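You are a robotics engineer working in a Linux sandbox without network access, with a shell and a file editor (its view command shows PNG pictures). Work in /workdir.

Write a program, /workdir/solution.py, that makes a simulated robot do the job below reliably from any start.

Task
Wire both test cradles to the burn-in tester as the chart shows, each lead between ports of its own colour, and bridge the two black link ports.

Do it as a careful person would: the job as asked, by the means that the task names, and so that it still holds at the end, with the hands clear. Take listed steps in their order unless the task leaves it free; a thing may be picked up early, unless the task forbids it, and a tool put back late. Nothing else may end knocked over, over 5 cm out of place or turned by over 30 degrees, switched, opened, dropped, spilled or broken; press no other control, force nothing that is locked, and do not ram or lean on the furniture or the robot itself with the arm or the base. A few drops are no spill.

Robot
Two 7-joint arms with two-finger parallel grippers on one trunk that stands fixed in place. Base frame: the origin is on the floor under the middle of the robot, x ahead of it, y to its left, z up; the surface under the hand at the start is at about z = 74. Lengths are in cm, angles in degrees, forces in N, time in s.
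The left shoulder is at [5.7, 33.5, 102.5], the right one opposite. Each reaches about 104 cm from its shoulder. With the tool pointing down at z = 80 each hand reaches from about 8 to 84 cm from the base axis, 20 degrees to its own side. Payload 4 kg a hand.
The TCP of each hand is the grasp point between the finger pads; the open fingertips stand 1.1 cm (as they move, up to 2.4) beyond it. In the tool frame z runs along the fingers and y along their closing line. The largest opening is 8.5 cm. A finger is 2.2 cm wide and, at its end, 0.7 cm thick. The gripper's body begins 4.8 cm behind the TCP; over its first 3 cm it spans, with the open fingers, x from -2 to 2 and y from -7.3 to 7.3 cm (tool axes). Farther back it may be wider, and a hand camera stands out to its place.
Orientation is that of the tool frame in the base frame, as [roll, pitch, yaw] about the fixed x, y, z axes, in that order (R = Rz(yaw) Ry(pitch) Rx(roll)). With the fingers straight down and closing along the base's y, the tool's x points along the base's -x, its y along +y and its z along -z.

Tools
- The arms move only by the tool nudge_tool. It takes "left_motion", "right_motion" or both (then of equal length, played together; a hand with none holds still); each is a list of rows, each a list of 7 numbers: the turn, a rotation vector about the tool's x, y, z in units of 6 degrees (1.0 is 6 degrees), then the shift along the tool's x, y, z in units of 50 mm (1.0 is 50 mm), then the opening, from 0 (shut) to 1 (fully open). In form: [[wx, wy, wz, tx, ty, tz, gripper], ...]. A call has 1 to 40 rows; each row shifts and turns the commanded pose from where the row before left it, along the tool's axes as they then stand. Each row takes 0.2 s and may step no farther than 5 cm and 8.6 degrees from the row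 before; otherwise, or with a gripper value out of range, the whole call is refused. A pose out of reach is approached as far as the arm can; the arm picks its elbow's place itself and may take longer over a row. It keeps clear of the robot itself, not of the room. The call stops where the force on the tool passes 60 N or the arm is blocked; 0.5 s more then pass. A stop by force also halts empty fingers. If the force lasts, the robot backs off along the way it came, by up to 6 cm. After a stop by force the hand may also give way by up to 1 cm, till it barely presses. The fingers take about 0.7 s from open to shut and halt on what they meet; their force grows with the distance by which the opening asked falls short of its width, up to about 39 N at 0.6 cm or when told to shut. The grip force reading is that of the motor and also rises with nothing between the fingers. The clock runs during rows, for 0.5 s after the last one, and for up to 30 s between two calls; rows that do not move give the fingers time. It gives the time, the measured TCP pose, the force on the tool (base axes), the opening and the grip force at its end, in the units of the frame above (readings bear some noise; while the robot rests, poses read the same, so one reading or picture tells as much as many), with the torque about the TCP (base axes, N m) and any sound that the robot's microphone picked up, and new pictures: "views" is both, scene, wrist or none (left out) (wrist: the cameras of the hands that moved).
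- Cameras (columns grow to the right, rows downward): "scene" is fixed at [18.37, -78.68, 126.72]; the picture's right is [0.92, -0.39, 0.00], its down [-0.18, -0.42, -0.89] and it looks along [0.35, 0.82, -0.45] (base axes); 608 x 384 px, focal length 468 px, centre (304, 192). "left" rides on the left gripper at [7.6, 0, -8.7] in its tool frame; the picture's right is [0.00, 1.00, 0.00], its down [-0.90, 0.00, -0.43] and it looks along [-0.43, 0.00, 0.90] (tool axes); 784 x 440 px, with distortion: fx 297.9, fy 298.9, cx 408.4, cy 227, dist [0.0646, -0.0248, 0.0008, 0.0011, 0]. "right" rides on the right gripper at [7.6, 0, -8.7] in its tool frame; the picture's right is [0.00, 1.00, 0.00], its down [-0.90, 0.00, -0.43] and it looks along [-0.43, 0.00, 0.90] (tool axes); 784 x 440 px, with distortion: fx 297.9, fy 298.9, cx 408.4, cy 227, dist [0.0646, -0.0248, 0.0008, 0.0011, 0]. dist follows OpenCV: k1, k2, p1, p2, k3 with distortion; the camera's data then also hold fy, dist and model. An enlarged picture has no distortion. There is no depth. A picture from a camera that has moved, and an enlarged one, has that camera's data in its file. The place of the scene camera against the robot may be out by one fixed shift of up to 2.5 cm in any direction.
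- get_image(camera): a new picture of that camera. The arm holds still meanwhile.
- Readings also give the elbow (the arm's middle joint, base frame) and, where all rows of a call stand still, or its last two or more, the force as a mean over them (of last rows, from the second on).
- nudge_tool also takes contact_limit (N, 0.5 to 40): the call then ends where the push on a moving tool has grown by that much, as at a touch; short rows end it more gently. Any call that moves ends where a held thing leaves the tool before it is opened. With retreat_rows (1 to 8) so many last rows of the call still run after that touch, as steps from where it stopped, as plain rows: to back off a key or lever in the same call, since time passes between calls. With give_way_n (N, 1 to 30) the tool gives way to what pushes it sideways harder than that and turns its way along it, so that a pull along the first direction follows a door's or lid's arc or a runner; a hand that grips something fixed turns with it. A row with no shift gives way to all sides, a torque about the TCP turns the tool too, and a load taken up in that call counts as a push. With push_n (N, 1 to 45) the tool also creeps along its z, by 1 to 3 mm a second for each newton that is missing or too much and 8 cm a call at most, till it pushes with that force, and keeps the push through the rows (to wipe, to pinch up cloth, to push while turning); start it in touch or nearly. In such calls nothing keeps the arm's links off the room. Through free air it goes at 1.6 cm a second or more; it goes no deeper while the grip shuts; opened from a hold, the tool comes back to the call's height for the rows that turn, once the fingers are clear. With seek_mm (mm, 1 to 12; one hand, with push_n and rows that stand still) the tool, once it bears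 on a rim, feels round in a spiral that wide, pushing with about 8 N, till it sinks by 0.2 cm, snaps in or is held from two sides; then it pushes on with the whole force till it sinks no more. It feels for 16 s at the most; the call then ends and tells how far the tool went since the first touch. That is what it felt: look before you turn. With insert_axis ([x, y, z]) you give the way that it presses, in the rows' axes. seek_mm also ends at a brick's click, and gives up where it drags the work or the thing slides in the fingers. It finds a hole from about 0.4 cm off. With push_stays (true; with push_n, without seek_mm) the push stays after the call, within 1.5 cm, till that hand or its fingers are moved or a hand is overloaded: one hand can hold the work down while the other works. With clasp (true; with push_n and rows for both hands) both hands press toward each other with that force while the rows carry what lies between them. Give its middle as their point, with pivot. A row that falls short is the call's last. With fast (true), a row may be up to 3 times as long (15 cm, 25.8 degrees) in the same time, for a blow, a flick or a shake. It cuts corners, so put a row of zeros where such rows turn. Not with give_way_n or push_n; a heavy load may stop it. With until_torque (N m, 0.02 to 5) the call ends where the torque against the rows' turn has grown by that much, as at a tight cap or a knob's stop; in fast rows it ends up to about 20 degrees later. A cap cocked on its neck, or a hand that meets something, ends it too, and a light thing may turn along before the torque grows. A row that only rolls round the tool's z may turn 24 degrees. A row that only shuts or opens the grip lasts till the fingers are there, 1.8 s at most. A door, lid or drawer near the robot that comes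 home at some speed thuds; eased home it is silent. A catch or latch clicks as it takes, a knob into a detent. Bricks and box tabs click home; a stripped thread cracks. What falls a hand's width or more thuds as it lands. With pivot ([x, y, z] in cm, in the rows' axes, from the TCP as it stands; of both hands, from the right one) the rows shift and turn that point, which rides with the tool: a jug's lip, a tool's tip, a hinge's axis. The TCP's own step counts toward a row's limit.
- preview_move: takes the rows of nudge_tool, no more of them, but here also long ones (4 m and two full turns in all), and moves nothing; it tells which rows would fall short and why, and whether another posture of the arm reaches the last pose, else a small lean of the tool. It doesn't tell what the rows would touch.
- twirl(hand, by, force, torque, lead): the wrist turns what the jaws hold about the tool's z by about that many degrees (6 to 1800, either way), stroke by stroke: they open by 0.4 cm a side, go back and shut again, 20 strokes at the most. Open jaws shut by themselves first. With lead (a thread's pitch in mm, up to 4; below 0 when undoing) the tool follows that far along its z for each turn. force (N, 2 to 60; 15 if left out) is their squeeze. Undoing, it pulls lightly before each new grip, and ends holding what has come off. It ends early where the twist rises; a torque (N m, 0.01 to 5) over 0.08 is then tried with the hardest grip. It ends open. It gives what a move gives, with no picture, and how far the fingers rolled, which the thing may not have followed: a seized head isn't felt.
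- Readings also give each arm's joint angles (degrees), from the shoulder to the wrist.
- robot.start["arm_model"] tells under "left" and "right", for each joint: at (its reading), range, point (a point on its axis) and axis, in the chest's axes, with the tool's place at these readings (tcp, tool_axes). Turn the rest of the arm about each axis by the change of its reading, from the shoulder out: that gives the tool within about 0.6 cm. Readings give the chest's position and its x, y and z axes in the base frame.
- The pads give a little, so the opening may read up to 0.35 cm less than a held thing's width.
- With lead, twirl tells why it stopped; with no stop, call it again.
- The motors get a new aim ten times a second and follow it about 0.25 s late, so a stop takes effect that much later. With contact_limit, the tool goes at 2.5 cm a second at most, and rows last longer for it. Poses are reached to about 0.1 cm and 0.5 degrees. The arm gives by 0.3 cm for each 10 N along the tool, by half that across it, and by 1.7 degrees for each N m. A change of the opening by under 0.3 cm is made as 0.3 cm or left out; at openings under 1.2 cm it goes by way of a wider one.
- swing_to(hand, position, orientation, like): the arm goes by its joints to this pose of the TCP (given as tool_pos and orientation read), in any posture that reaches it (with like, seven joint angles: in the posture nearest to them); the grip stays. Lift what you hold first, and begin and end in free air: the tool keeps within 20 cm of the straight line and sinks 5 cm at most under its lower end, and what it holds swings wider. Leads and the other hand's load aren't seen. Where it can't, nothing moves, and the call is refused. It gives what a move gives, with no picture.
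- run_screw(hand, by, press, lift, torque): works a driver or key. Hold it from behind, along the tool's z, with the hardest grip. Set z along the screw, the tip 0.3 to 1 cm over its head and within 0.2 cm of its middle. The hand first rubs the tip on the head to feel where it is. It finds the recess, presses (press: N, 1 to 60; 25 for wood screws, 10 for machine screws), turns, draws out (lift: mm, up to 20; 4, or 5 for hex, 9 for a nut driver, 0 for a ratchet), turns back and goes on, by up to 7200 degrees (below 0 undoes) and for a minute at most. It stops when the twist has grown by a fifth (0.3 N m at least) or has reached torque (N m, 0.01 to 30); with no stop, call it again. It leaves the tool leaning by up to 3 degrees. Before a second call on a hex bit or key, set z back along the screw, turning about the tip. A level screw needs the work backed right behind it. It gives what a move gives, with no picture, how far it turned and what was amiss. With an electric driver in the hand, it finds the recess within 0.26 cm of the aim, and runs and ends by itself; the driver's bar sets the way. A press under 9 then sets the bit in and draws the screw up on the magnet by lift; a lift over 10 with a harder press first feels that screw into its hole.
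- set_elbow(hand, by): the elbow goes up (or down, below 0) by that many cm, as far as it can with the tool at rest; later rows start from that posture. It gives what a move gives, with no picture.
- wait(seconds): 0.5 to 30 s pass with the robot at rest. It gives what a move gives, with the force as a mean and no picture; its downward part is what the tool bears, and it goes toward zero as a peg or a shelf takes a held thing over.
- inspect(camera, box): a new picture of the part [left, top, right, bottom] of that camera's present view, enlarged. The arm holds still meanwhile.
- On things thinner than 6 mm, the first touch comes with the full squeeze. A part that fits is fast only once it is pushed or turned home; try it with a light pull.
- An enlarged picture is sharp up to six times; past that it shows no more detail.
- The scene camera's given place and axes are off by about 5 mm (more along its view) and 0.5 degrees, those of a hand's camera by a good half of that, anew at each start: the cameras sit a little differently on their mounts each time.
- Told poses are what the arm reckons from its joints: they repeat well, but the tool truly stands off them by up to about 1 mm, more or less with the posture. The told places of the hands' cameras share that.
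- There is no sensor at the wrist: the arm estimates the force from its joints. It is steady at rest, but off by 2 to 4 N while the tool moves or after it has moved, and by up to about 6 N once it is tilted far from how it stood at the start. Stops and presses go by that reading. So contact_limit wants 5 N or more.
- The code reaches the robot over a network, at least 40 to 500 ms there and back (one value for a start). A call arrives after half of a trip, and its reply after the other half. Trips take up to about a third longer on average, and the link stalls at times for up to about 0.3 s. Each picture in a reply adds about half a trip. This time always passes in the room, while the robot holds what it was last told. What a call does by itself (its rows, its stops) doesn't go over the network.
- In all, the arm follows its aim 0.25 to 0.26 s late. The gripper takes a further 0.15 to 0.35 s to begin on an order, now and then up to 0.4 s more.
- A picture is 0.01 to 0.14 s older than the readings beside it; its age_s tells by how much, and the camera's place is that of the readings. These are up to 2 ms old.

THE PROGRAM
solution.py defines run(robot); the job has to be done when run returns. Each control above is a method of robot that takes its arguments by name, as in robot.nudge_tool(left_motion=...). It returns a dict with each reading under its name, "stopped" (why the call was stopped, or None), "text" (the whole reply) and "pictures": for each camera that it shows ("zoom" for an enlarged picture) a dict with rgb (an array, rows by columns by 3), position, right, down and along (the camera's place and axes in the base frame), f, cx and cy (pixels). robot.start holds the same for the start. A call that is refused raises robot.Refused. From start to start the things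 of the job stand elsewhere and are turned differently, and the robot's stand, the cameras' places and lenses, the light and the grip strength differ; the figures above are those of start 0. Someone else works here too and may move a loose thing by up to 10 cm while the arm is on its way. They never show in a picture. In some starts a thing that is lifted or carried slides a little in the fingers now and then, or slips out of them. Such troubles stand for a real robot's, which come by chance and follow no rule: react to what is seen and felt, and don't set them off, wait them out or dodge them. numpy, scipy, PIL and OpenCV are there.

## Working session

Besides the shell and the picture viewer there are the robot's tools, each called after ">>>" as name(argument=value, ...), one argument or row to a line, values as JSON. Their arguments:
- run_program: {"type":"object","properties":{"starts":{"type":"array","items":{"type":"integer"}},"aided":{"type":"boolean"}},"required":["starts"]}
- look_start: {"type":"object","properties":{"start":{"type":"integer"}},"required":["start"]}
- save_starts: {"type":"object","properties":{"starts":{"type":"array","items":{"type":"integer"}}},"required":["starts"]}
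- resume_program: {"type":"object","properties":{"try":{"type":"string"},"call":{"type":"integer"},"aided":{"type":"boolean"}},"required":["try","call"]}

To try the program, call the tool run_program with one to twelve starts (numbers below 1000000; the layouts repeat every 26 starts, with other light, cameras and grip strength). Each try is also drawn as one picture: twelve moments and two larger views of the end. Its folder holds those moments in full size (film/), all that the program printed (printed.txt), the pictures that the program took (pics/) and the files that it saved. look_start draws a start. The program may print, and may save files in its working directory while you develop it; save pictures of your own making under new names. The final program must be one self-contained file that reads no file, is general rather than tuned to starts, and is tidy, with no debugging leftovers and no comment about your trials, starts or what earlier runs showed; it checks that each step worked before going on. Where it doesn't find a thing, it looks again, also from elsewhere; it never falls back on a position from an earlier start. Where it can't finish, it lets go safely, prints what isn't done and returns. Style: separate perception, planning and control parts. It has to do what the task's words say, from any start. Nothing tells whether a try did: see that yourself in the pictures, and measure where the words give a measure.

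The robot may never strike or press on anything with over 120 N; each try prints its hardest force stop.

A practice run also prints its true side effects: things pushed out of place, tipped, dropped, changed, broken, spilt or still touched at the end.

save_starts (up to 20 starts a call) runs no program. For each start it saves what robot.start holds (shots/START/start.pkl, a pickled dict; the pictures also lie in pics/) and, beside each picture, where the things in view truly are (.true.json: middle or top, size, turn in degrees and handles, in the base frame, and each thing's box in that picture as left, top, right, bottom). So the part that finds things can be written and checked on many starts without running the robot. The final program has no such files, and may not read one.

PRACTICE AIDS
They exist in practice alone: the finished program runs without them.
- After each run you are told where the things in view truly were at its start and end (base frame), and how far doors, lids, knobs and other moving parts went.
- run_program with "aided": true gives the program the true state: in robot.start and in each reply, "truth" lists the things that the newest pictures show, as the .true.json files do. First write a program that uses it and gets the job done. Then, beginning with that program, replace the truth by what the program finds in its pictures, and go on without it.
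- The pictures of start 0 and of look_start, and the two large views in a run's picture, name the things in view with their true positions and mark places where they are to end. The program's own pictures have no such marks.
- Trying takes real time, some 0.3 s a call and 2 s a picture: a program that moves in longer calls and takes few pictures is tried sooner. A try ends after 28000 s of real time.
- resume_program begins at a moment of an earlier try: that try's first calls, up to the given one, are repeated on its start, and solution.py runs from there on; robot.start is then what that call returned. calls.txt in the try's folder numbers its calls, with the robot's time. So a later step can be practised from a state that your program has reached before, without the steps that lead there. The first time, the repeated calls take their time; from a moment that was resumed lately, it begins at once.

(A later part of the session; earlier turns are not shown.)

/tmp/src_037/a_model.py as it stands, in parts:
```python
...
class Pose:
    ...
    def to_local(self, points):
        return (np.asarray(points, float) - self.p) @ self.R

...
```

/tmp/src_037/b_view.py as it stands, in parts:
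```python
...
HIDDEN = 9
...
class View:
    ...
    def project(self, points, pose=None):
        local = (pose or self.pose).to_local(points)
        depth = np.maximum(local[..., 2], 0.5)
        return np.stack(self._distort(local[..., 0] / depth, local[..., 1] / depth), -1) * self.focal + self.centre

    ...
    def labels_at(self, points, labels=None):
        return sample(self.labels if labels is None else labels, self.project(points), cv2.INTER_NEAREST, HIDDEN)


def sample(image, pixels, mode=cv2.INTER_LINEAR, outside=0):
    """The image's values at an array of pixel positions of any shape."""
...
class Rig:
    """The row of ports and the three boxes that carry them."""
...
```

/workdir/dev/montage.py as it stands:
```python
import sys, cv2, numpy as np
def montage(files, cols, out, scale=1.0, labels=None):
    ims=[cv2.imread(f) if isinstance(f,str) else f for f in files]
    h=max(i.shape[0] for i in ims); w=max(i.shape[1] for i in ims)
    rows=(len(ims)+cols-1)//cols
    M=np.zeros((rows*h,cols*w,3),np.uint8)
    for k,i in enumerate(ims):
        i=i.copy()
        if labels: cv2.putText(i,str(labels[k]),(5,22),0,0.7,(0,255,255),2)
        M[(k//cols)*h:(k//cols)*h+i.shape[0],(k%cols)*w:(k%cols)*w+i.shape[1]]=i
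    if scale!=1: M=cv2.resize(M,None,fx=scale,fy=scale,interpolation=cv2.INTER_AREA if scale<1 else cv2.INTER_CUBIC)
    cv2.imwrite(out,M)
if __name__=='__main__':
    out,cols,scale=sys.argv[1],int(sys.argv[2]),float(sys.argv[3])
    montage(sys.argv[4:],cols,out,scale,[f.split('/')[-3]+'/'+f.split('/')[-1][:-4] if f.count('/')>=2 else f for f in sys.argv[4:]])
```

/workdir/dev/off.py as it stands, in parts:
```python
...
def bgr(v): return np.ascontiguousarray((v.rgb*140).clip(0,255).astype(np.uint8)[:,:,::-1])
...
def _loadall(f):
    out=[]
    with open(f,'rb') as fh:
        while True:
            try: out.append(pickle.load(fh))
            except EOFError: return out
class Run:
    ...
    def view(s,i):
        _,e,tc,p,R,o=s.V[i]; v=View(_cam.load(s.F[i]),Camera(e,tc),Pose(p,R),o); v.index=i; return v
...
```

```bash
cd /workdir; cat dev/t25.py dev/t29.py dev/sum.py dev/story.py dev/mkctx.py; cat src/e_arm.py
```

```text
from off import *
# t25.py run:first:x:y ... : top view round a point from the nearest view
ims=[];lab=[]
for a in sys.argv[1:]:
    n,i,x,y=a.split(':'); R=Run(n); i=int(i); idx,ports,low,high,_=min(R.S,key=lambda s:abs(s[0][0]-i)); rig=Rig(ports); x,y=float(x),float(y)
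    vs=[R.view(j) for j in idx]; v=best_views(vs,np.array([x,y,75.0]))[0]
    ims.append(topview(v,rig,y,13,14,0.8,(x-rig.frame.p[0]-13,x-rig.frame.p[0]+9))); lab.append(f'{n[9:]}:{idx[0]}')
montage(ims,5,'/workdir/view/m1.png',1,lab)
from off import *
from off import _loadall
# t29.py run:first ... : best steps of each kind
for a in sys.argv[1:]:
    n,i=a.split(':'); R=Run(n); args=R.args(int(i)); sc=read_scene(*args); rig=args[1]
    _,clutter,home,hand=next(p for p in _loadall(f'/workdir/runs/{n}/plans.pkl') if p[0]==int(i)+6)
    steps=Planner(rig,clutter,hand).steps(sc,home); print(a,' '.join('%s(%.1f,%.1f|%d)'%(COLOUR_NAME[p.colour][:3],*p.pose.p[:2],p.pose.yaw) for p in sc.loose)); seen=set()
    for s in steps:
        k=(s.plug,s.port,s.grasp.tow is None)
        if k in seen or s.plug.colour!=steps[0].plug.colour: continue
        seen.add(k); print('   ',COLOUR_NAME[s.plug.colour],s.plug.pose.p[:2],'port',s.port,'cost %.1f g %.1f'%(s.cost,s.grasp.cost),'open',s.grasp.opening,'lean %d'%np.degrees(np.arcsin(s.grasp.tool.R[2,1])),'entry',s.grasp.entry,'place',s.place.p[:2],'TOW' if s.grasp.tow is not None else '')
        if len(seen)>3: break
import sys,glob,re
# sum.py prefix [-v] : steps and anything unusual (only unusual steps without -v)
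V='-v' in sys.argv
for d in sorted(glob.glob(f'/workdir/runs/{sys.argv[1]}*')):
    rows=[]; first=None; t=0; n=0; slides=0; w0=w1=None; last=''
    for l in open(d+'/log.txt'):
        l=l.rstrip()
        if l.startswith('   mv'): t=float(l.split()[3])
        if l.startswith('SCENE'):
            first=l.split()[1]; w1=int(l.split()[5]); w0=w0 or w1
        elif l.startswith('STEP'):
            m=re.match(r'STEP (\w+) \[(.*?), (.*?), (.*?)\] (\S+) port (\S+) cost (\S+) (\S+) open (\S+) tip (\S+) entry (.*) place \[(.*?), (.*?), .* rank (\d+)',l)
            c,x,y,z,yaw,port,cost,gc,op,tip,en,px,py,rank=m.groups(); n+=1; slides+=port=='None'
            rows.append([f'{first} {c[:3]}({float(x):.0f},{float(y):.0f}|{yaw})>'+(port if port!="None" else f'({float(px):.0f},{float(py):.0f})')+f' g{float(gc):.1f}'+('' if en=='None' else ' e'+re.sub(r'(\.\d)\d',r'\1',en.replace(', 0.0]',']').replace(' ','')))+(" TOW" if "tow True" in l else "")+(f" r{rank}" if rank!='0' else ''),''])
        elif not rows: continue
        elif l.startswith('  ready'):
            m=re.search(r'q (\S+) \[(.*?), (.*?),',l)
            if m and (float(m[1])<0.55 or abs(float(m[2]))>0.4 or abs(float(m[3]))>0.4): rows[-1][1]+=f' rq{m[1]}({m[2]},{m[3]})'
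        elif l.startswith('  sight'):
            m=re.search(r'sight (\d+) q (\S+) \[(.*?), (.*?), (.*?)\] \[.*?, (.*?),',l)
            if float(m[2])<0.5 or abs(float(m[3]))>0.3 or abs(float(m[5]))>0.2 or abs(float(m[6]))>3: rows[-1][1]+=f' s{m[1]}q{m[2]}({m[3]},{m[5]},{m[6]})'
        elif l.startswith('  hole None'): rows[-1][1]+=' nohole'
        elif l.startswith('  seek'): rows[-1][1]+=' SEEK'+l.split()[-1]
        elif l.startswith('  HOME'): last=l.split()[3]
        elif l.startswith('  relaxed'):
            p=l.split()
            if abs(float(p[2]))>0.2 or float(p[2])>0.12 or last!='True': rows[-1][1]+=f' home{p[1]}({p[2]},{p[3]}){last[0]}'
        elif l.startswith(('FAILED','NOSTEP','NOTE','OUT (')): rows[-1][1]+=' '+l
        elif 'passed its limit' in l: rows[-1][1]+=' FORCESTOP'
    pr=open(d+'/printed.txt').read().strip().split('\n')[-1][:150] if glob.glob(d+'/printed.txt') else '?'
    print('==',d.split('/')[-1],'L%d'%(int(d.split('start')[-1])%26),n,'steps',slides,'slides','t',t,'wall',w0,w1,pr)
    for a,b in rows:
        if V or b: print(' ',a+b)
from off import *
# story.py run [first last] : one top view for each survey
R=Run(sys.argv[1]); a,b=(int(sys.argv[2]),int(sys.argv[3])) if len(sys.argv)>2 else (0,9999); ims=[];lab=[]
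for idx,ports,low,high,pl in R.S:
    if not a<=idx[0]<=b: continue
    rig=Rig(ports); s=1 if low[1]-rig.frame.p[1]>-30 else -1; yc=rig.frame.p[1]+s*17
    i=min(idx,key=lambda i:np.linalg.norm(R.V[i][3][:2]-[rig.frame.p[0]-12,yc]))
    ims.append(topview(R.view(i),rig,yc,22,8.6,1.5,(-27,3))); lab.append(idx[0])
montage(ims,5,'/workdir/view/m1.png',1,lab)
import sys,pickle,numpy as np
# mkctx.py run first [extra code] : context file for resuming just before the survey that starts with this picture
def loadall(f):
    out=[]
    with open(f,'rb') as fh:
        while True:
            try: out.append(pickle.load(fh))
            except EOFError: return out
n,i=sys.argv[1],int(sys.argv[2]); d=f'/workdir/runs/{n}'
idx,ports,low,high,_=next(s for s in loadall(d+'/scenes.pkl') if s[0][0]==i); _,e,tc,*_=loadall(d+'/views.pkl')[i]
hand='left' if low[1]-np.mean(ports,0)[1]>-30 else 'right'
open('/workdir/dev/ctx.py','w').write(f'''
PORTS={np.round(ports,4).tolist()}
{sys.argv[3] if len(sys.argv)>3 else ''}
def run(robot):
    w=Worker(robot,'{hand}'); w.rig=Rig(PORTS); w.arm.camera=Camera(np.array({np.round(e,4).tolist()}),np.array({tc.tolist()}))
    home=set(w.survey(0).seated)
    w.work(home); w.park(); print(sorted(home))
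''')
# ======================================================================
# Control: one arm
# ======================================================================

MAX_ROWS = 40
# One call turns the tool by less than half a turn, so that the readings tell which way round it went.
ROW_TURN = 170 / MAX_ROWS
# Joint angles with the elbow out and the wrist free to turn far outward.
WORKING_POSTURE = np.array([-15.0, 20.0, -50.0, 85.0, 15.0, 85.0, 140.0])
ZOOM_BOX = [318, 225, 498, 395]


class Arm:
    """Moves one hand through poses given in the base frame, and takes its pictures."""

    def __init__(self, robot, hand):
        self.robot, self.hand = robot, hand
        self.camera = Camera()
        self.opening = FULL_OPENING
        self.outward = 0.0
        self.snapped = False
        self._note(robot.start)

    def _note(self, reply):
        self.reply = reply
        self.pose = Pose(reply[f"{self.hand}_tool_pos"],
                         Rotation.from_euler("xyz", reply[f"{self.hand}_orientation"], degrees=True).as_matrix())
        self.width = reply[f"{self.hand}_gripper_width"]
        self.force = np.array(reply[f"{self.hand}_ft_force"])
        self.outward += wrap(SIDE[self.hand] * self.pose.yaw - self.outward)
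        self.snapped |= any(line.startswith("heard") and "snap" in line for line in reply["text"].splitlines())

    def _within_wrist_range(self, poses):
        """The poses, with others put in between where the wrist has to turn the long way round."""
        side, at, outward = SIDE[self.hand], self.pose, self.outward
        for goal in poses:
            by = wrap(side * goal.yaw - outward)
            if abs(by) > 30 and not 0 <= outward + by + INWARD_LIMIT < 360:
                by -= 360 * np.sign(by)
                yield Pose((at.p + goal.p) / 2, turn("z", side * by / 2) @ at.R)
            yield goal
            at, outward = goal, outward + by

    def _rows(self, poses, step, degrees=ROW_TURN):
        """Rows that lead in straight lines from the tool's pose through the given ones."""
        rows, at = [], self.pose
        for goal in self._within_wrist_range(poses):
            spin = Rotation.from_matrix(at.R.T @ goal.R).as_rotvec(degrees=True)
            count = int(np.ceil(max(np.linalg.norm(goal.p - at.p) / step, np.linalg.norm(spin) / degrees, 0.1)))
            for k in range(count):
                axes = at.R @ Rotation.from_rotvec(spin * k / count, degrees=True).as_matrix()
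                rows.append([*(spin / count / 6), *((goal.p - at.p) @ axes / count / 5)])
            at = goal
        return rows

    def _motion(self, rows):
        return {f"{self.hand}_motion": [[*map(float, row), self.opening / FULL_OPENING] for row in rows]}

    def _play(self, rows, **options):
        for first in range(0, len(rows), MAX_ROWS):
            try:
                reply = self.robot.nudge_tool(**self._motion(rows[first:first + MAX_ROWS]), views="none", **options)
            except self.robot.Refused:
                return False
            self._note(reply)
            if reply["stopped"]:
                return False
        return True

    def move(self, *poses, step=4.0, opening=None, **options):
        """Go through the poses; False if the arm was stopped on the way."""
        if opening is not None:
            self.opening = opening
        return self._play(self._rows(poses, step), **options)

    def hold(self, rows=2, opening=None, **options):
        """Stand still, while the fingers move or the tool presses."""
        if opening is not None:
            self.opening = opening
        return self._play([[0.0] * 6] * rows, **options)

    def take_working_posture(self):
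        """If the joints stand otherwise, swing them round with the tool coming back to where it is."""
        if abs(self.reply[f"{self.hand}_joint angles"] - WORKING_POSTURE).max() > 90:
            with contextlib.suppress(self.robot.Refused):
                self._note(self.robot.swing_to(hand=self.hand, position=self.reply[f"{self.hand}_tool_pos"],
                                               orientation=self.reply[f"{self.hand}_orientation"],
                                               like=WORKING_POSTURE.tolist()))
                LOG('NOTE swing', self.reply['text'])

    def reaches(self, *poses):
        try:
            return "fall short" not in self.robot.preview_move(**self._motion(self._rows(poses, 15.0, 30.0)))["text"]
        except self.robot.Refused:
            return False

    def view(self, box=None):
        """A new picture of the hand's camera, or of a part of it enlarged."""
        if box is None:
            picture = self.robot.get_image(camera=self.hand)["pictures"][self.hand]
        else:
            picture = self.robot.inspect(camera=self.hand, box=box)["pictures"]["zoom"]
        return View(picture, self.camera, self.pose, max(self.width, 0.0))

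    def view_from(self, pose, opening=FULL_OPENING):
        self.move(pose, pose, opening=opening)
        return self.view()
```

```bash
cd /workdir/dev; cat > t50.py <<'E'
from off import *
from off import _loadall
import re,collections
rows=[]
for d in sorted(glob.glob('/workdir/runs/02[56]*')+glob.glob('/workdir/runs/03[067]*')):
    S=_loadall(d+'/scenes.pkl'); byfirst={s[0][0]:s for s in S}
    for l in open(d+'/log.txt'):
        if not l.startswith('SCENE'): continue
        f=int(l.split()[1]); s=byfirst[f]; rig=Rig(s[1]); hand='L' if s[2][1]-rig.frame.p[1]>-30 else 'R'
        for m in re.finditer(r'(\w{3})\((.*?),(.*?),(.*?)\|(.*?) q([\d.]+)( single)?\)',l):
            p=rig.frame.to_local([float(m[2]),float(m[3]),74]); rows.append((d.split('/')[-1],f,hand,m[1],p[0],p[1],float(m[6]),bool(m[7]),s[4]))
print(len(rows))
for c in ('red','blu','gre','yel','bla'):
    R=[r for r in rows if r[3]==c]; g=np.array([(r[4],r[5]) for r in R if r[6]>=0.75])
    print(c,len(R),'good: x',np.percentile(g[:,0],[0,0.5,50,99.5,100]),'y',np.percentile(g[:,1],[0,0.5,2,50,98,99.5,100]))
    lo,hi=g[:,1].min()-1,g[:,1].max()+1
    out=collections.Counter((r[0][4:],round(r[4]/4)*4,round(r[5]/4)*4) for r in R if not(lo<r[5]<hi) or r[4]<g[:,0].min()-1)
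    print('   outside',dict(out))
pickle.dump(rows,open('/tmp/rows.pkl','wb'))
E
python t50.py; cd ..; sed -n 1,241p src/b_view.py | sed -n '95,175p'
```

```text
16263
red 2310 good: x [-20.53 -19.83 -12.52  -4.18  -2.5 ] y [-33.37 -30.26 -27.65 -13.16  27.19  28.3   29.58]
   outside {}
blu 4912 good: x [-22.59 -19.11 -10.98  -2.66  -2.06] y [-26.23 -15.77 -13.08  -5.94  10.97  13.54  23.74]
   outside {('start135', 0, -52): 1, ('start144', 0, -52): 1, ('start144', -8, -52): 1, ('start144', -4, -52): 1, ('start158', -4, -52): 1, ('start160', -4, -52): 3, ('start161', -4, -52): 1, ('start165', 0, -52): 1, ('start196', -4, -52): 1, ('start213', 0, -52): 4}
gre 3406 good: x [-20.36 -20.36  -9.54   3.34   3.44] y [-42.39 -41.38 -40.21  26.17  34.55  34.98  42.69]
   outside {}
yel 3675 good: x [-21.03 -17.53  -9.73  -2.97  -2.2 ] y [-29.5  -23.1  -19.75 -11.59  21.62  23.31  25.21]
   outside {}
bla 1960 good: x [-15.23 -15.11 -10.46  -4.93  -2.52] y [-26.98  -9.87  -6.     0.96   7.04   8.17  14.09]
   outside {('start213', -4, -52): 4, ('start213', -4, -48): 2, ('start213', 8, 40): 3, ('start213', -12, 40): 2, ('start248', -4, -52): 1, ('start248', 0, 40): 1}
    """The image's values at an array of pixel positions of any shape."""
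    shape, flat = pixels.shape[:-1], pixels.reshape(-1, 2).astype(np.float32) - 0.5
    padded = np.zeros((len(flat) // 1024 + 1, 1024, 2), np.float32)
    padded.reshape(-1, 2)[:len(flat)] = flat
    values = cv2.remap(image, padded, None, mode, borderMode=cv2.BORDER_CONSTANT, borderValue=outside)
    return values.reshape((-1,) + image.shape[2:])[:len(flat)].reshape(shape + image.shape[2:])


# ======================================================================
# Perception: ports
# ======================================================================

class Rig:
    """The row of ports and the three boxes that carry them."""

    def __init__(self, ports):
        self.ports = np.array(ports, float)
        along = np.linalg.svd(self.ports[:, :2] - self.ports[:, :2].mean(0))[2][0]
        self.yaw = np.degrees(np.arctan(-along[0] / along[1]))
        self.table = np.median(self.ports[:, 2]) - PORT_HEIGHT
        self.frame = Pose([*self.ports[:, :2].mean(0), self.table], turn("z", self.yaw))
        self.inward, self.leftward = self.frame.R[:, 0], self.frame.R[:, 1]

    def port_pose(self, port):
        return Pose(self.ports[port], self.frame.R)

    def seat(self, port):
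        """The pose of a plug that is home in this port."""
        return self.port_pose(port).shifted(-BODY_HALF_LENGTH * self.inward)

    def depth(self, points):
        """How far points lie in front of the panels."""
        return -self.frame.to_local(points)[..., 0]

    def shortfall(self, port, pose):
        """How far a plug in this pose has still to go into the port."""
        return (self.seat(port).p - pose.p) @ self.inward

    def boxes(self):
        """The low and high corner of each box, in the rig's frame."""
        offsets = self.frame.to_local(self.ports)[:, 1]
        for panel, height in PANEL_HEIGHT.items():
            span = offsets[np.array(PORT_PANEL) == panel]
            yield (np.array([0, span.min() - PANEL_BORDER, 0]),
                   np.array([PANEL_DEPTH, span.max() + PANEL_BORDER, height]))

    def in_boxes(self, points, margin=0.0):
        local = self.frame.to_local(points)
        return np.any([((local > low - margin) & (local < high + margin)).all(-1) for low, high in self.boxes()], 0)


def find_rig(view):
    """A rough port map from one picture that shows all four channels, or None."""
    spots = {}
    for colour in CHANNEL:
        _, _, stats, centres = cv2.connectedComponentsWithStats((view.labels == colour).astype(np.uint8))
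        plausible = (stats[:, 4] > 25) & (stats[:, 4] < 900)
        spots[colour] = view.on_level(centres[plausible] + 0.5, NOMINAL_TABLE + PORT_HEIGHT)
    channels = []
    for first in spots[RED]:
        row = [first]
        for colour in CHANNEL[1:]:
            gaps = np.linalg.norm(spots[colour] - (row[-1] - [0, PORT_PITCH, 0]), axis=1)
            if len(gaps) and gaps.min() < 0.9:
                row.append(spots[colour][gaps.argmin()])
        if len(row) == len(CHANNEL):
            channels.append(np.array(row))
    channels.sort(key=lambda row: -row[0, 1])
    for rows in itertools.combinations(channels, 4):
        middle = (rows[1][-1] + rows[2][0]) / 2
        half = unit(rows[1][-1] - rows[2][0]) * PORT_PITCH / 2
        rig = Rig(np.vstack([rows[0], rows[1], middle + half, middle - half, rows[2], rows[3]]))
        if abs(rig.frame.to_local(rig.ports)[:, 0]).max() < 1.0:
            return rig
    return None


def locate_port(view, guess, radius, search):
    """The pixel of an empty port's middle near the guessed pose, or None.

    The panel is rectified and matched with the port's pattern out to the
```

```bash
cd /workdir/dev; python sum.py 037_start248 -v | cut -c1-150; grep -a SCENE ../runs/037_start248/log.txt | tail -32 | cut -c1-200
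```

```text
== 037_start248 L14 51 steps 15 slides t 3255.3 wall 98773 4053 All nine leads are plugged in.
  9 yel(64,26|-1)>(58,23) g0.0
  15 bla(63,10|-15)>(57,8) g0.1
  21 gre(61,43|-3)>(60,42) g0.0
  27 yel(62,25|-5)>(58,27) g0.0
  33 yel(62,26|1)>(58,24) g0.0
  39 yel(64,30|0)>(59,27) g0.0
  45 yel(61,28|-9)>(57,27) g0.0
  51 yel(58,27|-12)>3 g0.4
  60 yel(63,22|-32)>7 g0.0
  69 blu(57,14|10)>5 g1.8 e[-0.9,-0.7]
  78 blu(57,18|-2)>1 g3.1 e[0.0,2.0]
  87 gre(60,39|-3)>6 g0.0 NOTE rock 20 -0.28 True
  96 gre(61,41|46)>2 g0.0
  105 red(56,31|0)>4 g3.1 e[-3.6,2.1] rq1.0(0.69,-0.05)
  114 red(58,35|44)>0 g1.3 NOTE rock 20 -0.37 True
  137 gre(63,-23|1)>(58,-26) g0.0
  143 gre(63,-19|1)>(58,-22) g0.0
  149 yel(64,-0|-2)>(59,-3) g0.0
  155 yel(63,-1|-1)>(59,-3) g0.0
  161 yel(64,3|5)>(56,6) g0.0
  167 yel(62,4|17)>(58,5) g0.1
  173 yel(62,-2|-4)>17 g0.0 SEEK-0.92
  182 yel(59,-1|31)>13 g0.0
  191 blu(53,-1|-19)>15 g0.0 NOTE rock 20 -0.29 True
  200 blu(57,3|66)>11 g0.0
  209 red(55,-12|-7)>10 g1.6 e[0.3,2.9] rq1.0(0.22,-0.56)
  218 red(54,-17|-43)>14 g2.0 e[1.9,-0.4]
  227 gre(61,-20|-7)>12 g2.3 e[0.5,4.1]
  236 gre(66,-28|-58)>16 g3.7
  245 bla(58,11|-70)>9 g0.2
  254 bla(68,7|0)>8 g0.0 NOTE MOVE from 9 OUT (9, False)
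  261 bla(68,10|0)>9 g0.0 NOTE MOVE from 8 NOTE rock 20 -0.22 True OUT (8, False)
  268 bla(68,7|0)>8 g0.0 r40 NOTE MOVE from 9 OUT (9, False)
  275 bla(68,10|0)>9 g0.0 r27 NOTE MOVE from 8 OUT (8, False)
  282 bla(68,7|0)>8 g0.0 r54 NOTE MOVE from 9 OUT (9, False)
  289 bla(68,10|0)>9 g0.0 r75 NOTE MOVE from 8 OUT (8, False)
  296 bla(68,7|0)>8 g0.0 r45 NOTE MOVE from 9 OUT (9, False)
  303 bla(68,10|0)>9 g0.0 r90 NOTE MOVE from 8 OUT (8, False)
  310 bla(68,7|0)>8 g0.0 r56 NOTE MOVE from 9 OUT (9, False)
  317 bla(68,10|0)>9 g0.0 r70 NOTE MOVE from 8 OUT (8, False)
  324 bla(68,7|0)>8 g0.0 r98 NOTE MOVE from 9 OUT (9, False)
  331 bla(68,10|0)>9 g0.0 r90 NOTE MOVE from 8 OUT (8, False)
  338 bla(68,7|0)>8 g0.0 r105 NOTE MOVE from 9 OUT (9, False)
  345 bla(68,10|0)>9 g0.0 r101 NOTE MOVE from 8 OUT (8, False)
  352 bla(68,7|0)>8 g0.0 r120 NOTE MOVE from 9 OUT (9, False) NOSTEP 0
  365 bla(68,10|0)>9 g0.0 NOTE MOVE from 8 OUT (8, False)
  372 bla(68,7|0)>8 g0.0 NOTE MOVE from 9 OUT (9, False) NOSTEP 0 NOSTEP 0
  391 bla(69,47|0)>9 g2.2 e[0.4,1.9] rq0.45(-0.58,0.19) FAILED the fingers did not shut on the plug alone NOSTEP 0
  404 bla(68,10|-61)>(61,15) g3.2 e[-0.4,1.9] TOW NOTE snag [54.84, 24.26, 87.05] [4.8, -0.7, -5.8]
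  410 bla(66,16|-45)>(57,18) g1.4 TOW NOTE snag [53.08, 24.29, 82.03] [5.9, 0.9, -4.3]
  416 bla(63,19|-50)>9 g5.2 e[-2.7,3.2] rq0.59(0.48,0.25)
SCENE 209 cpu 26.21 wall 1342 red(53.8,-16.2,0.8|-9 q0.88) red(55.1,-12.4,0.8|-7 q0.83) gre(59.9,-24.4,0.7|-6 q0.92) gre(59.9,-20.2,0.7|-10 q0.90) bla(58.4,11.1,0.6|-70 q0.96) bla(64.4,13.2,0.6|-50 q0
SCENE 218 cpu 24.37 wall 1467 red(54.5,-17.4,0.8|-43 q0.91) gre(59.9,-24.4,0.7|-6 q0.90) gre(59.9,-20.2,0.7|-8 q0.87) bla(58.4,11.1,0.6|-70 q0.96) bla(64.4,13.2,0.6|-51 q0.93)
SCENE 227 cpu 47.62 wall 1577 gre(59.9,-24.4,0.7|-7 q0.98) gre(60.8,-20.5,0.7|-6 q0.90) bla(58.4,11.1,0.6|-70 q0.94) bla(64.4,13.2,0.6|-50 q0.92)
SCENE 236 cpu 52.83 wall 1743 gre(65.9,-28.4,0.8|-57 q0.97) bla(58.4,11.1,0.6|-70 q0.94) bla(64.4,13.2,0.6|-50 q0.93)
SCENE 245 cpu 14.91 wall 1871 bla(58.4,11.1,0.5|-70 q0.95) bla(64.5,13.2,0.5|-50 q0.90)
SCENE 254 cpu 19.17 wall 1975 bla(67.0,11.6,0.6|-69 q0.81)
SCENE 261 cpu 15.31 wall 2069 bla(65.8,-42.5,0.6|94 q0.61)
SCENE 268 cpu 13.49 wall 2169 bla(68.2,11.1,0.6|-64 q0.73)
SCENE 275 cpu 15.9 wall 2254 bla(67.9,11.0,0.7|-59 q0.59)
SCENE 282 cpu 16.41 wall 2352 bla(68.1,10.9,0.7|-62 q0.72)
SCENE 289 cpu 16.13 wall 2453 bla(68.0,10.8,0.7|-60 q0.57)
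SCENE 296 cpu 16.22 wall 2552 bla(68.0,10.7,0.8|-62 q0.72)
SCENE 303 cpu 16.64 wall 2653 bla(67.9,10.7,0.7|-61 q0.64)
SCENE 310 cpu 14.22 wall 2754 bla(68.0,10.6,0.7|-61 q0.68)
SCENE 317 cpu 14.69 wall 2851 bla(67.9,10.5,0.7|-60 q0.68)
SCENE 324 cpu 14.9 wall 2958 bla(68.0,10.5,0.7|-61 q0.72)
SCENE 331 cpu 15.38 wall 3060 bla(67.9,10.4,0.8|-64 q0.51)
SCENE 338 cpu 13.55 wall 3152 bla(68.0,10.4,0.7|-61 q0.72)
SCENE 345 cpu 16.22 wall 3252 bla(67.9,10.3,0.8|-59 q0.69)
SCENE 352 cpu 15.68 wall 3350 bla(68.0,10.3,0.7|-61 q0.72)
SCENE 359 cpu 6.76 wall 3448 
SCENE 365 cpu 8.12 wall 3468 bla(68.2,10.3,0.8|-60 q0.48)
SCENE 372 cpu 7.52 wall 3548 bla(68.2,10.3,0.7|-60 q0.62)
SCENE 379 cpu 8.41 wall 3627 
SCENE 385 cpu 10.29 wall 3650 
SCENE 391 cpu 4.64 wall 3677 bla(69.3,46.6,0.4|0 q0.57)
SCENE 398 cpu 7.06 wall 3710 
SCENE 404 cpu 8.67 wall 3730 bla(68.1,10.2,0.7|-61 q0.52)
SCENE 410 cpu 6.46 wall 3815 bla(65.7,16.3,0.7|-44 q0.67)
SCENE 416 cpu 6.0 wall 3904 bla(62.6,18.9,0.6|-49 q0.82)
SCENE 425 cpu 5.57 wall 4030 
SCENE 431 cpu 15.58 wall 4053 
```

```bash
cd /workdir/dev; python sum.py 037_start213 -v | cut -c1-170
```

```text
== 037_start213 L5 95 steps 43 slides t 5695.7 wall 98750 6761 Not wired: black from tester to tester
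  9 gre(56,33|11)>(55,34) g0.1
  15 red(56,28|-11)>(54,29) g0.1
  21 blu(56,9|-7)>(54,9) g0.0
  27 gre(56,38|10)>(54,37) g0.1
  33 blu(57,13|-8)>(53,13) g0.0
  39 red(54,25|-13)>4 g0.0
  48 red(58,30|25)>0 g0.0 SEEK-1.03
  57 blu(54,13|-10)>1 g0.0
  66 blu(54,10|-50)>5 g0.0
  75 yel(53,17|-9)>7 g2.1 e[-0.3,-1.9]
  84 yel(55,21|45)>3 g1.0 e[-0.8,0.8]
  93 gre(57,36|64)>6 g1.3 e[-0.0,1.2]
  102 gre(56,39|66)>2 g0.8 e[0.1,-1.1]
  125 yel(56,-9|-6)>(54,-9) g0.0
  131 yel(55,-9|-9)>13 g0.2
  140 yel(58,-16|-22)>17 g0.0
  149 blu(55,-6|-6)>15 g0.0
  158 bla(54,-1|45)>(51,-1) g0.2
  164 bla(52,-1|55)>(50,-1) g0.2 FORCESTOP NOTE taut False 0.91 [-0.7, 0.5, -0.7]
  170 blu(55,-0|43)>(53,-6) g0.0
  176 bla(52,-4|56)>(50,-0) g0.3
  182 blu(54,-3|39)>(52,-8) g1.4 TOW
  188 bla(51,-7|54)>(46,-4) g0.1
  194 bla(51,-7|53)>(50,-3) g0.0
  200 blu(54,-5|33)>11 g1.8 e[-0.5,-1.0] FAILED the fingers came down on something
  207 bla(51,-5|55)>(48,-3) g0.1
  213 blu(53,-4|39)>(55,-4) g0.0
  219 bla(51,-4|58)>(49,-3) g0.1 NOTE taut False 1.02 [0.5, 0.8, 0.1]
  225 blu(54,-3|38)>(55,-6) g0.0
  231 blu(55,-4|36)>(56,-4) g0.1
  237 bla(53,-4|52)>(50,-2) g0.2
  243 blu(54,-4|36)>(52,-10) g1.3 TOW
  249 blu(55,-8|27)>(56,-9) g0.1
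  255 bla(53,-8|46)>(51,-2) g0.0
  261 blu(55,-4|29)>11 g1.2 FAILED the fingers came down on something
  268 bla(52,-5|54)>(52,-1) g0.2
  274 bla(52,-2|57)>(48,-2) g0.1
  280 blu(54,-1|44)>11 g1.2 FAILED the fingers came down on something
  287 blu(54,-1|48)>(55,-2) g0.0
  293 bla(52,-3|63)>(50,-2) g0.1 FORCESTOP NOTE taut False 0.98 [0.8, 0.0, -1.6]
  299 blu(55,-2|47)>(53,-7) g0.0
  305 blu(54,-6|42)>(55,-6) g0.0
  311 blu(55,-6|35)>(56,-7) g0.1
  323 bla(53,-7|50)>(48,-3) g0.0 FORCESTOP NOTE taut False 1.07 [0.2, -0.6, -1.1]
  329 bla(53,-7|45)>(52,-1) g0.2
  335 blu(56,-5|24)>(56,-7) g0.1
  341 bla(53,-6|44)>(50,-3) g0.2
  347 blu(63,-20|0)>11 g0.0 NOTE MOVE from 15 OUT (15, False)
  354 blu(58,-5|1)>15 g4.7 e[2.5,1.6] s361q0.6(0.41,0.14,-0.73) NOTE rock 20 0.07 True
  363 red(52,-18|13)>10 g1.1 e[-0.6,-1.9]
  372 red(59,-26|-57)>14 g4.0 e[-2.4,-4.9] FAILED something is in the way of the fingers
  378 red(59,-26|-57)>14 g4.2 e[-4.1,-0.2]
  387 gre(67,-37|4)>12 g0.0
  396 gre(57,-23|-62)>16 g2.4 NOTE LEAN 12 NOTE shallow NOTE rock 20 -0.13 True
  405 bla(59,-21|-59)>(50,-21) g4.2 e[-2.9,0.7] NOTE snag [51.0, -21.67, 88.63] [9.6, -2.3, -10.5]
  411 bla(53,5|88)>8 g2.2 e[1.2,-0.0] NOTE snag [53.95, 4.32, 82.61] [0.0, -0.9, -0.6] NOTE snag [53.97, 4.19, 84.44] [1.0, -0.2, -1.0] NOTE snag [54.04, 4.06, 85.88] [-0
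  417 bla(61,-49|95)>(54,-54) g2.5 e[-2.3,-4.9] FAILED something is in the way of the fingers NOSTEP 0
  429 bla(61,-19|-58)>(52,-20) g3.6 e[0.4,1.9] TOW NOTE taut False 6.92 [3.1, -0.1, -0.3] NOSTEP 0
  441 bla(60,-46|-25)>(52,-43) g3.3 e[0.5,2.9] TOW FAILED something is in the way of the fingers
  447 bla(52,3|80)>8 g1.0 e[1.1,-0.2] NOTE snag [53.73, 0.21, 88.08] [0.1, -1.0, -0.7] NOTE snag [53.51, 0.2, 90.48] [0.5, 1.2, 0.8] NOTE snag [53.34, 0.18, 92.84] [-1.5,
  453 bla(52,4|78)>8 g1.0 e[-1.9,0.4] NOSTEP 0
  468 bla(63,5|0)>9 g0.0 NOTE MOVE from 8 OUT (8, False) NOSTEP 0
  481 bla(63,2|0)>8 g0.0 NOTE MOVE from 9 OUT (9, False) NOSTEP 0 NOSTEP 0
  500 bla(61,-49|93)>(58,-55) g1.1 TOW r12 NOSTEP 0 NOSTEP 0
  518 bla(63,5|0)>9 g0.0 NOTE MOVE from 8 OUT (8, False) NOSTEP 0 NOSTEP 0 NOSTEP 0
  543 bla(72,42|0)>8 g1.6 NOTE LEAN -12 rq0.6(-0.5,-0.16) FAILED the fingers did not shut on the plug alone NOSTEP 0 NOSTEP 0 NOSTEP 0
  568 bla(71,41|0)>8 g1.6 NOTE LEAN -12 FAILED the fingers did not shut on the plug alone NOSTEP 0 NOSTEP 0 NOSTEP 0
  593 bla(63,2|0)>8 g0.0 NOTE MOVE from 9 s599q0.67(0.4,-0.39,-8.08) NOTE rock 20 -0.39 True OUT (9, False) NOSTEP 0 NOSTEP 0 NOSTEP 0
  618 bla(53,42|1)>9 g0.8 e[-0.0,1.2] FAILED the fingers did not shut on the plug alone NOSTEP 0 NOSTEP 0 NOSTEP 0
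  643 bla(63,5|0)>9 g0.0 NOTE MOVE from 8 s649q0.62(0.58,-0.63,-12.85) NOTE rock 20 -0.02 False NOTE rock 24 -0.11 True OUT (8, False) NOSTEP 0 NOSTEP 0 NOSTEP 0
  668 bla(52,41|1)>8 g0.8 e[-0.0,1.2] rq0.51(0.07,0.18) FAILED the fingers did not shut on the plug alone NOSTEP 0 NOSTEP 0 NOSTEP 0 NOSTEP 0
  699 bla(63,2|0)>8 g0.0 NOTE MOVE from 9 OUT (9, False) NOSTEP 0 NOSTEP 0
  718 bla(63,5|0)>9 g0.0 NOTE MOVE from 8 OUT (8, False)
  725 bla(63,2|0)>8 g0.0 NOTE MOVE from 9 OUT (9, False) NOSTEP 0 NOSTEP 0
  744 bla(61,-19|-47)>(53,-16) g3.0 e[1.0,1.7] TOW NOTE taut True 7.69 [11.9, 1.0, 0.2] NOSTEP 0
  756 bla(60,-17|-49)>(54,-23) g3.4 e[0.2,2.9] NOTE taut True 8.29 [8.2, 7.7, 1.2]
  762 bla(54,-24|-62)>9 g2.4 e[-2.6,-1.4] rq0.0(0.0,0.0) FAILED the plug is not where it was
  769 bla(56,-20|-35)>9 g3.8 e[3.1,4.5] rq0.66(0.5,-0.27) FAILED the plug was held back on the way
  776 bla(58,-16|-15)>9 g1.6 e[0.3,1.1] rq0.0(0.0,0.0) FAILED the plug is not where it was
  783 bla(57,-17|-20)>9 g1.3 e[0.4,1.1] rq0.0(0.0,-0.0) FAILED the plug is not where it was
  790 bla(57,-18|-25)>9 g1.9 e[1.2,2.7] rq0.0(0.0,0.0) FAILED the plug is not where it was
  797 bla(57,-18|-28)>9 g3.5 e[-0.1,4.2] rq0.0(0.0,0.0) FAILED the plug is not where it was
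  804 bla(56,-19|-36)>9 g4.0 e[3.2,4.4] rq0.03(0.0,0.15) FAILED the plug is not where it was
  811 bla(56,-19|-38)>9 g4.1 e[0.6,4.1] rq0.07(-0.01,-0.4) FAILED the plug is not where it was
  818 bla(56,-20|-40)>9 g4.8 e[-0.9,-5.4] rq0.0(0.0,0.0) FAILED the plug is not where it was
  825 bla(56,-18|-28)>(52,-25) g2.1 e[0.4,1.9] NOTE taut False 5.48 [1.4, 2.9, -0.1]
  831 bla(54,-22|-54)>9 g2.8 e[0.2,-1.9] rq0.06(0.25,0.16) FAILED the plug is not where it was
  838 bla(55,-20|-36)>(50,-27) g2.9 e[1.9,5.1] NOTE taut False 2.87 [1.4, 2.7, -1.0]
  844 bla(54,-22|-55)>9 g3.1 e[-1.2,-2.7] rq0.27(0.08,0.51) FAILED the plug is not where it was
  851 bla(54,-21|-46)>9 g3.9 e[-1.1,-4.0] rq0.02(-0.0,0.05) FAILED the plug is not where it was NOSTEP 0
  864 bla(54,-20|-45)>9 g3.7 e[-3.8,-3.9] rq0.0(0.0,0.0) FAILED the plug is not where it was
  871 bla(55,-19|-32)>(50,-26) g3.0 e[-4.0,-3.7]
  877 bla(55,-19|-29)>9 g3.5 e[-2.6,-4.8] rq0.0(0.0,0.0) FAILED the plug is not where it was
  884 bla(55,-18|-28)>9 g4.2 e[0.1,-5.5] rq0.0(0.0,0.0) FAILED the plug is not where it was
  891 bla(55,-18|-28)>9 g3.9 e[2.0,3.6] rq0.0(0.0,0.0) FAILED the plug is not where it was
```

```bash
cd /workdir/dev; cat > t51.py <<'E'
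from off import *
# t51.py run:first ... : stitched top view of the middle of the bench
ims=[];lab=[]
for a in sys.argv[1:]:
    n,i=a.split(':'); R=Run(n); idx,ports,*_=min(R.S,key=lambda s:abs(s[0][0]-int(i))); rig=Rig(ports); vs=[R.view(j) for j in idx]
    s=1 if _[0][1]-rig.frame.p[1]>-30 else -1
    out=None
    for v in sorted(vs,key=lambda v:-np.linalg.norm(v.pose.p[:2]-rig.frame.p[:2]-[-22,s*4])):
        res=10; xs=rig.frame.p[0]+np.arange(2,-36,-1/res); ys=rig.frame.p[1]+np.arange(20+s*8,-20+s*8,-1/res); X,Y=np.meshgrid(xs,ys,indexing='ij'); P=np.stack([X,Y,np.full_like(X,rig.table+.5)],-1)
        im=sample(bgr(v),v.project(P)); ok=v.labels_at(P)!=HIDDEN
        out=im.copy() if out is None else np.where(ok[...,None],im,out)
    ims.append(np.ascontiguousarray(out)); lab.append(f'{n[9:]}:{idx[0]}')
montage(ims,4,'/workdir/view/m1.png',1,lab)
E
python t51.py 037_start213:125 037_start213:149 037_start213:158 037_start213:200 037_start213:347 037_start213:354 037_start213:363 037_start213:405
```

```text
(no output)
```

View /workdir/view/m1.png

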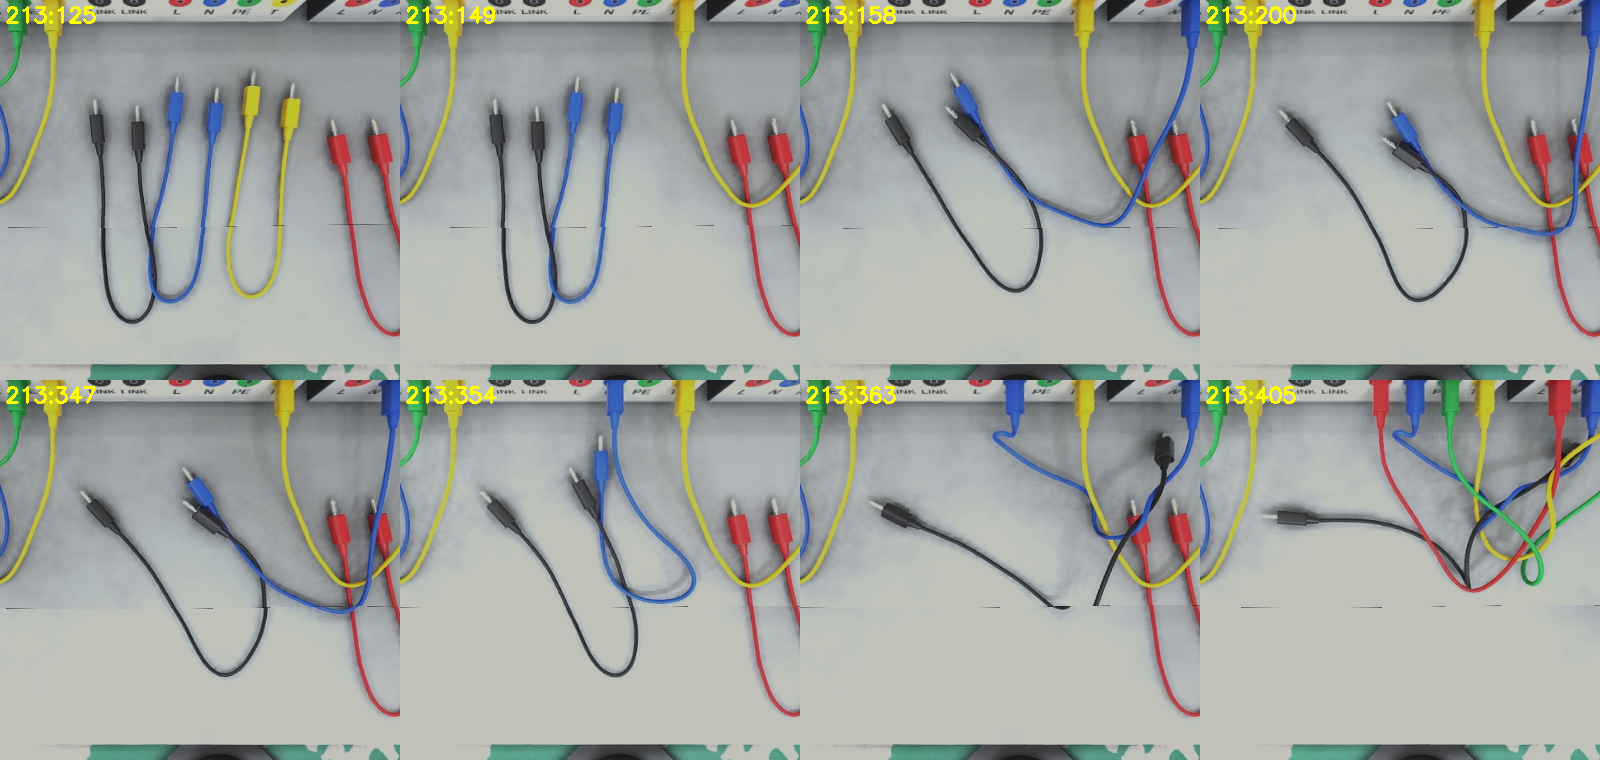

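```bash
cd /workdir/dev; for s in 187 165 196 222; do python sum.py 036_start$s -v | grep -E '==|bla|blu' | cut -c1-120; done
```

```text
== 036_start187 L5 32 steps 13 slides t 1862.5 wall 93457 96341 All nine leads are plugged in.
  21 blu(56,9|-7)>(54,9) g0.0
  27 blu(57,13|-7)>(53,14) g0.0
  57 blu(54,13|-10)>1 g0.0
  66 blu(55,10|-50)>5 g0.0
  75 bla(53,2|2)>9 g0.4
  84 bla(57,9|17)>8 g0.0
  167 blu(56,-2|-10)>11 g0.1
  176 blu(59,-9|-9)>15 g0.0
== 036_start165 L9 29 steps 9 slides t 1915.1 wall 93440 96426 All nine leads are plugged in.
  27 blu(61,23|5)>1 g0.0
  36 blu(64,19|-32)>5 g0.5
  45 bla(58,14|-58)>9 g0.0
  54 bla(62,16|-79)>8 g2.1 r35
  182 blu(60,9|0)>11 g0.9 e[-1.0,0.6]
  191 blu(65,4|14)>15 g3.0 e[-1.1,-0.2] FAILED the fingers came down on something
  198 blu(66,3|-39)>(60,4) g1.7 TOW
  258 blu(62,3|-58)>15 g6.0 e[0.1,-5.5]
== 036_start196 L14 34 steps 13 slides t 2168.5 wall 93466 96774 All nine leads are plugged in.
  15 bla(63,10|-15)>(59,9) g0.1
  39 bla(60,9|-18)>9 g0.0
  48 bla(65,14|-19)>8 g0.0 SEEK-1.04
  57 blu(58,13|36)>(58,15) g0.3
  117 blu(58,15|39)>1 g2.3 e[-5.4,-0.8]
  126 blu(60,12|-94)>(57,10) g1.8 e[-1.1,-1.6] r6
  132 blu(68,36|0)>5 g0.0 r6 NOTE MOVE from 1 NOTE rock 20 -0.35 True OUT (1, False)
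  139 blu(61,11|-28)>1 g1.9 e[1.7,1.0] rq0.0(0.0,0.0) FAILED the plug is not where it was
  146 blu(61,10|-47)>1 g2.8 e[-3.0,-2.8] rq0.0(0.0,0.0) FAILED the plug is not where it was
  153 blu(63,13|-24)>1 g5.7 e[-1.1,-0.1] rq1.0(0.21,-0.64)
  248 blu(54,1|-24)>11 g0.0 SEEK-1.0
  257 blu(52,-7|-84)>15 g0.6
== 036_start222 L14 47 steps 22 slides t 3171.5 wall 93478 97954 All nine leads are plugged in.
  21 bla(63,10|-16)>(57,8) g0.1
  39 bla(64,13|-14)>(62,10) g0.1
  45 bla(63,12|-23)>(62,12) g0.1
  51 bla(62,12|-26)>8 g0.0
  60 bla(61,6|-9)>9 g0.5
  123 blu(59,17|23)>1 g2.7 e[0.5,4.1]
  132 blu(67,11|-25)>(58,10) g3.2 e[-1.3,-1.5] TOW
  138 blu(68,36|0)>5 g0.0 NOTE MOVE from 1 s144q0.62(0.44,-0.36,-7.65) OUT (1, False)
  145 blu(68,20|0)>1 g0.0 NOTE MOVE from 5 OUT (5, False)
  152 blu(67,8|-37)>(59,9) g3.9 e[-3.2,-2.6] TOW
  158 blu(68,36|0)>5 g0.0 NOTE MOVE from 1 s164q0.57(0.51,-0.38,1.29) NOTE rock 20 0.58 False FAILED the fingers did not
  165 blu(67,21|-27)>(61,20) g2.3
  171 blu(67,22|-21)>(61,21) g3.2 e[-0.7,-1.8] TOW NOTE snag [54.09, 23.05, 87.13] [7.5, 1.5, -8.9]
  177 blu(62,28|23)>(59,30) g1.8 e[1.2,-1.5]
  183 blu(63,32|40)>(57,34) g2.6 e[-1.2,2.7]
  189 blu(60,32|50)>5 g0.9 e[-0.9,0.7]
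  198 blu(67,7|-33)>(58,8) g3.7 e[-3.1,-2.8] TOW
  204 blu(68,20|0)>1 g0.0 NOTE MOVE from 5 OUT (5, False)
  211 blu(68,36|0)>5 g0.0 NOTE MOVE from 1 OUT (1, False)
  218 blu(67,7|-37)>(58,8) g3.3 e[-1.5,-1.2] TOW
  304 blu(55,1|-26)>11 g0.0 nohole
  349 blu(68,-0|0)>15 g0.0 NOTE MOVE from 11 NOTE rock 20 0.01 True OUT (11, False)
  356 blu(47,-18|-115)>11 g0.0 nohole
  371 blu(67,8|-34)>(58,9) g3.5 e[1.5,1.3] TOW NOTE taut True 8.36 [6.4, 1.5, -1.4]
  377 blu(60,8|-39)>1 g1.9 e[-1.1,-0.4] NOTE rock 20 -0.33 True
```

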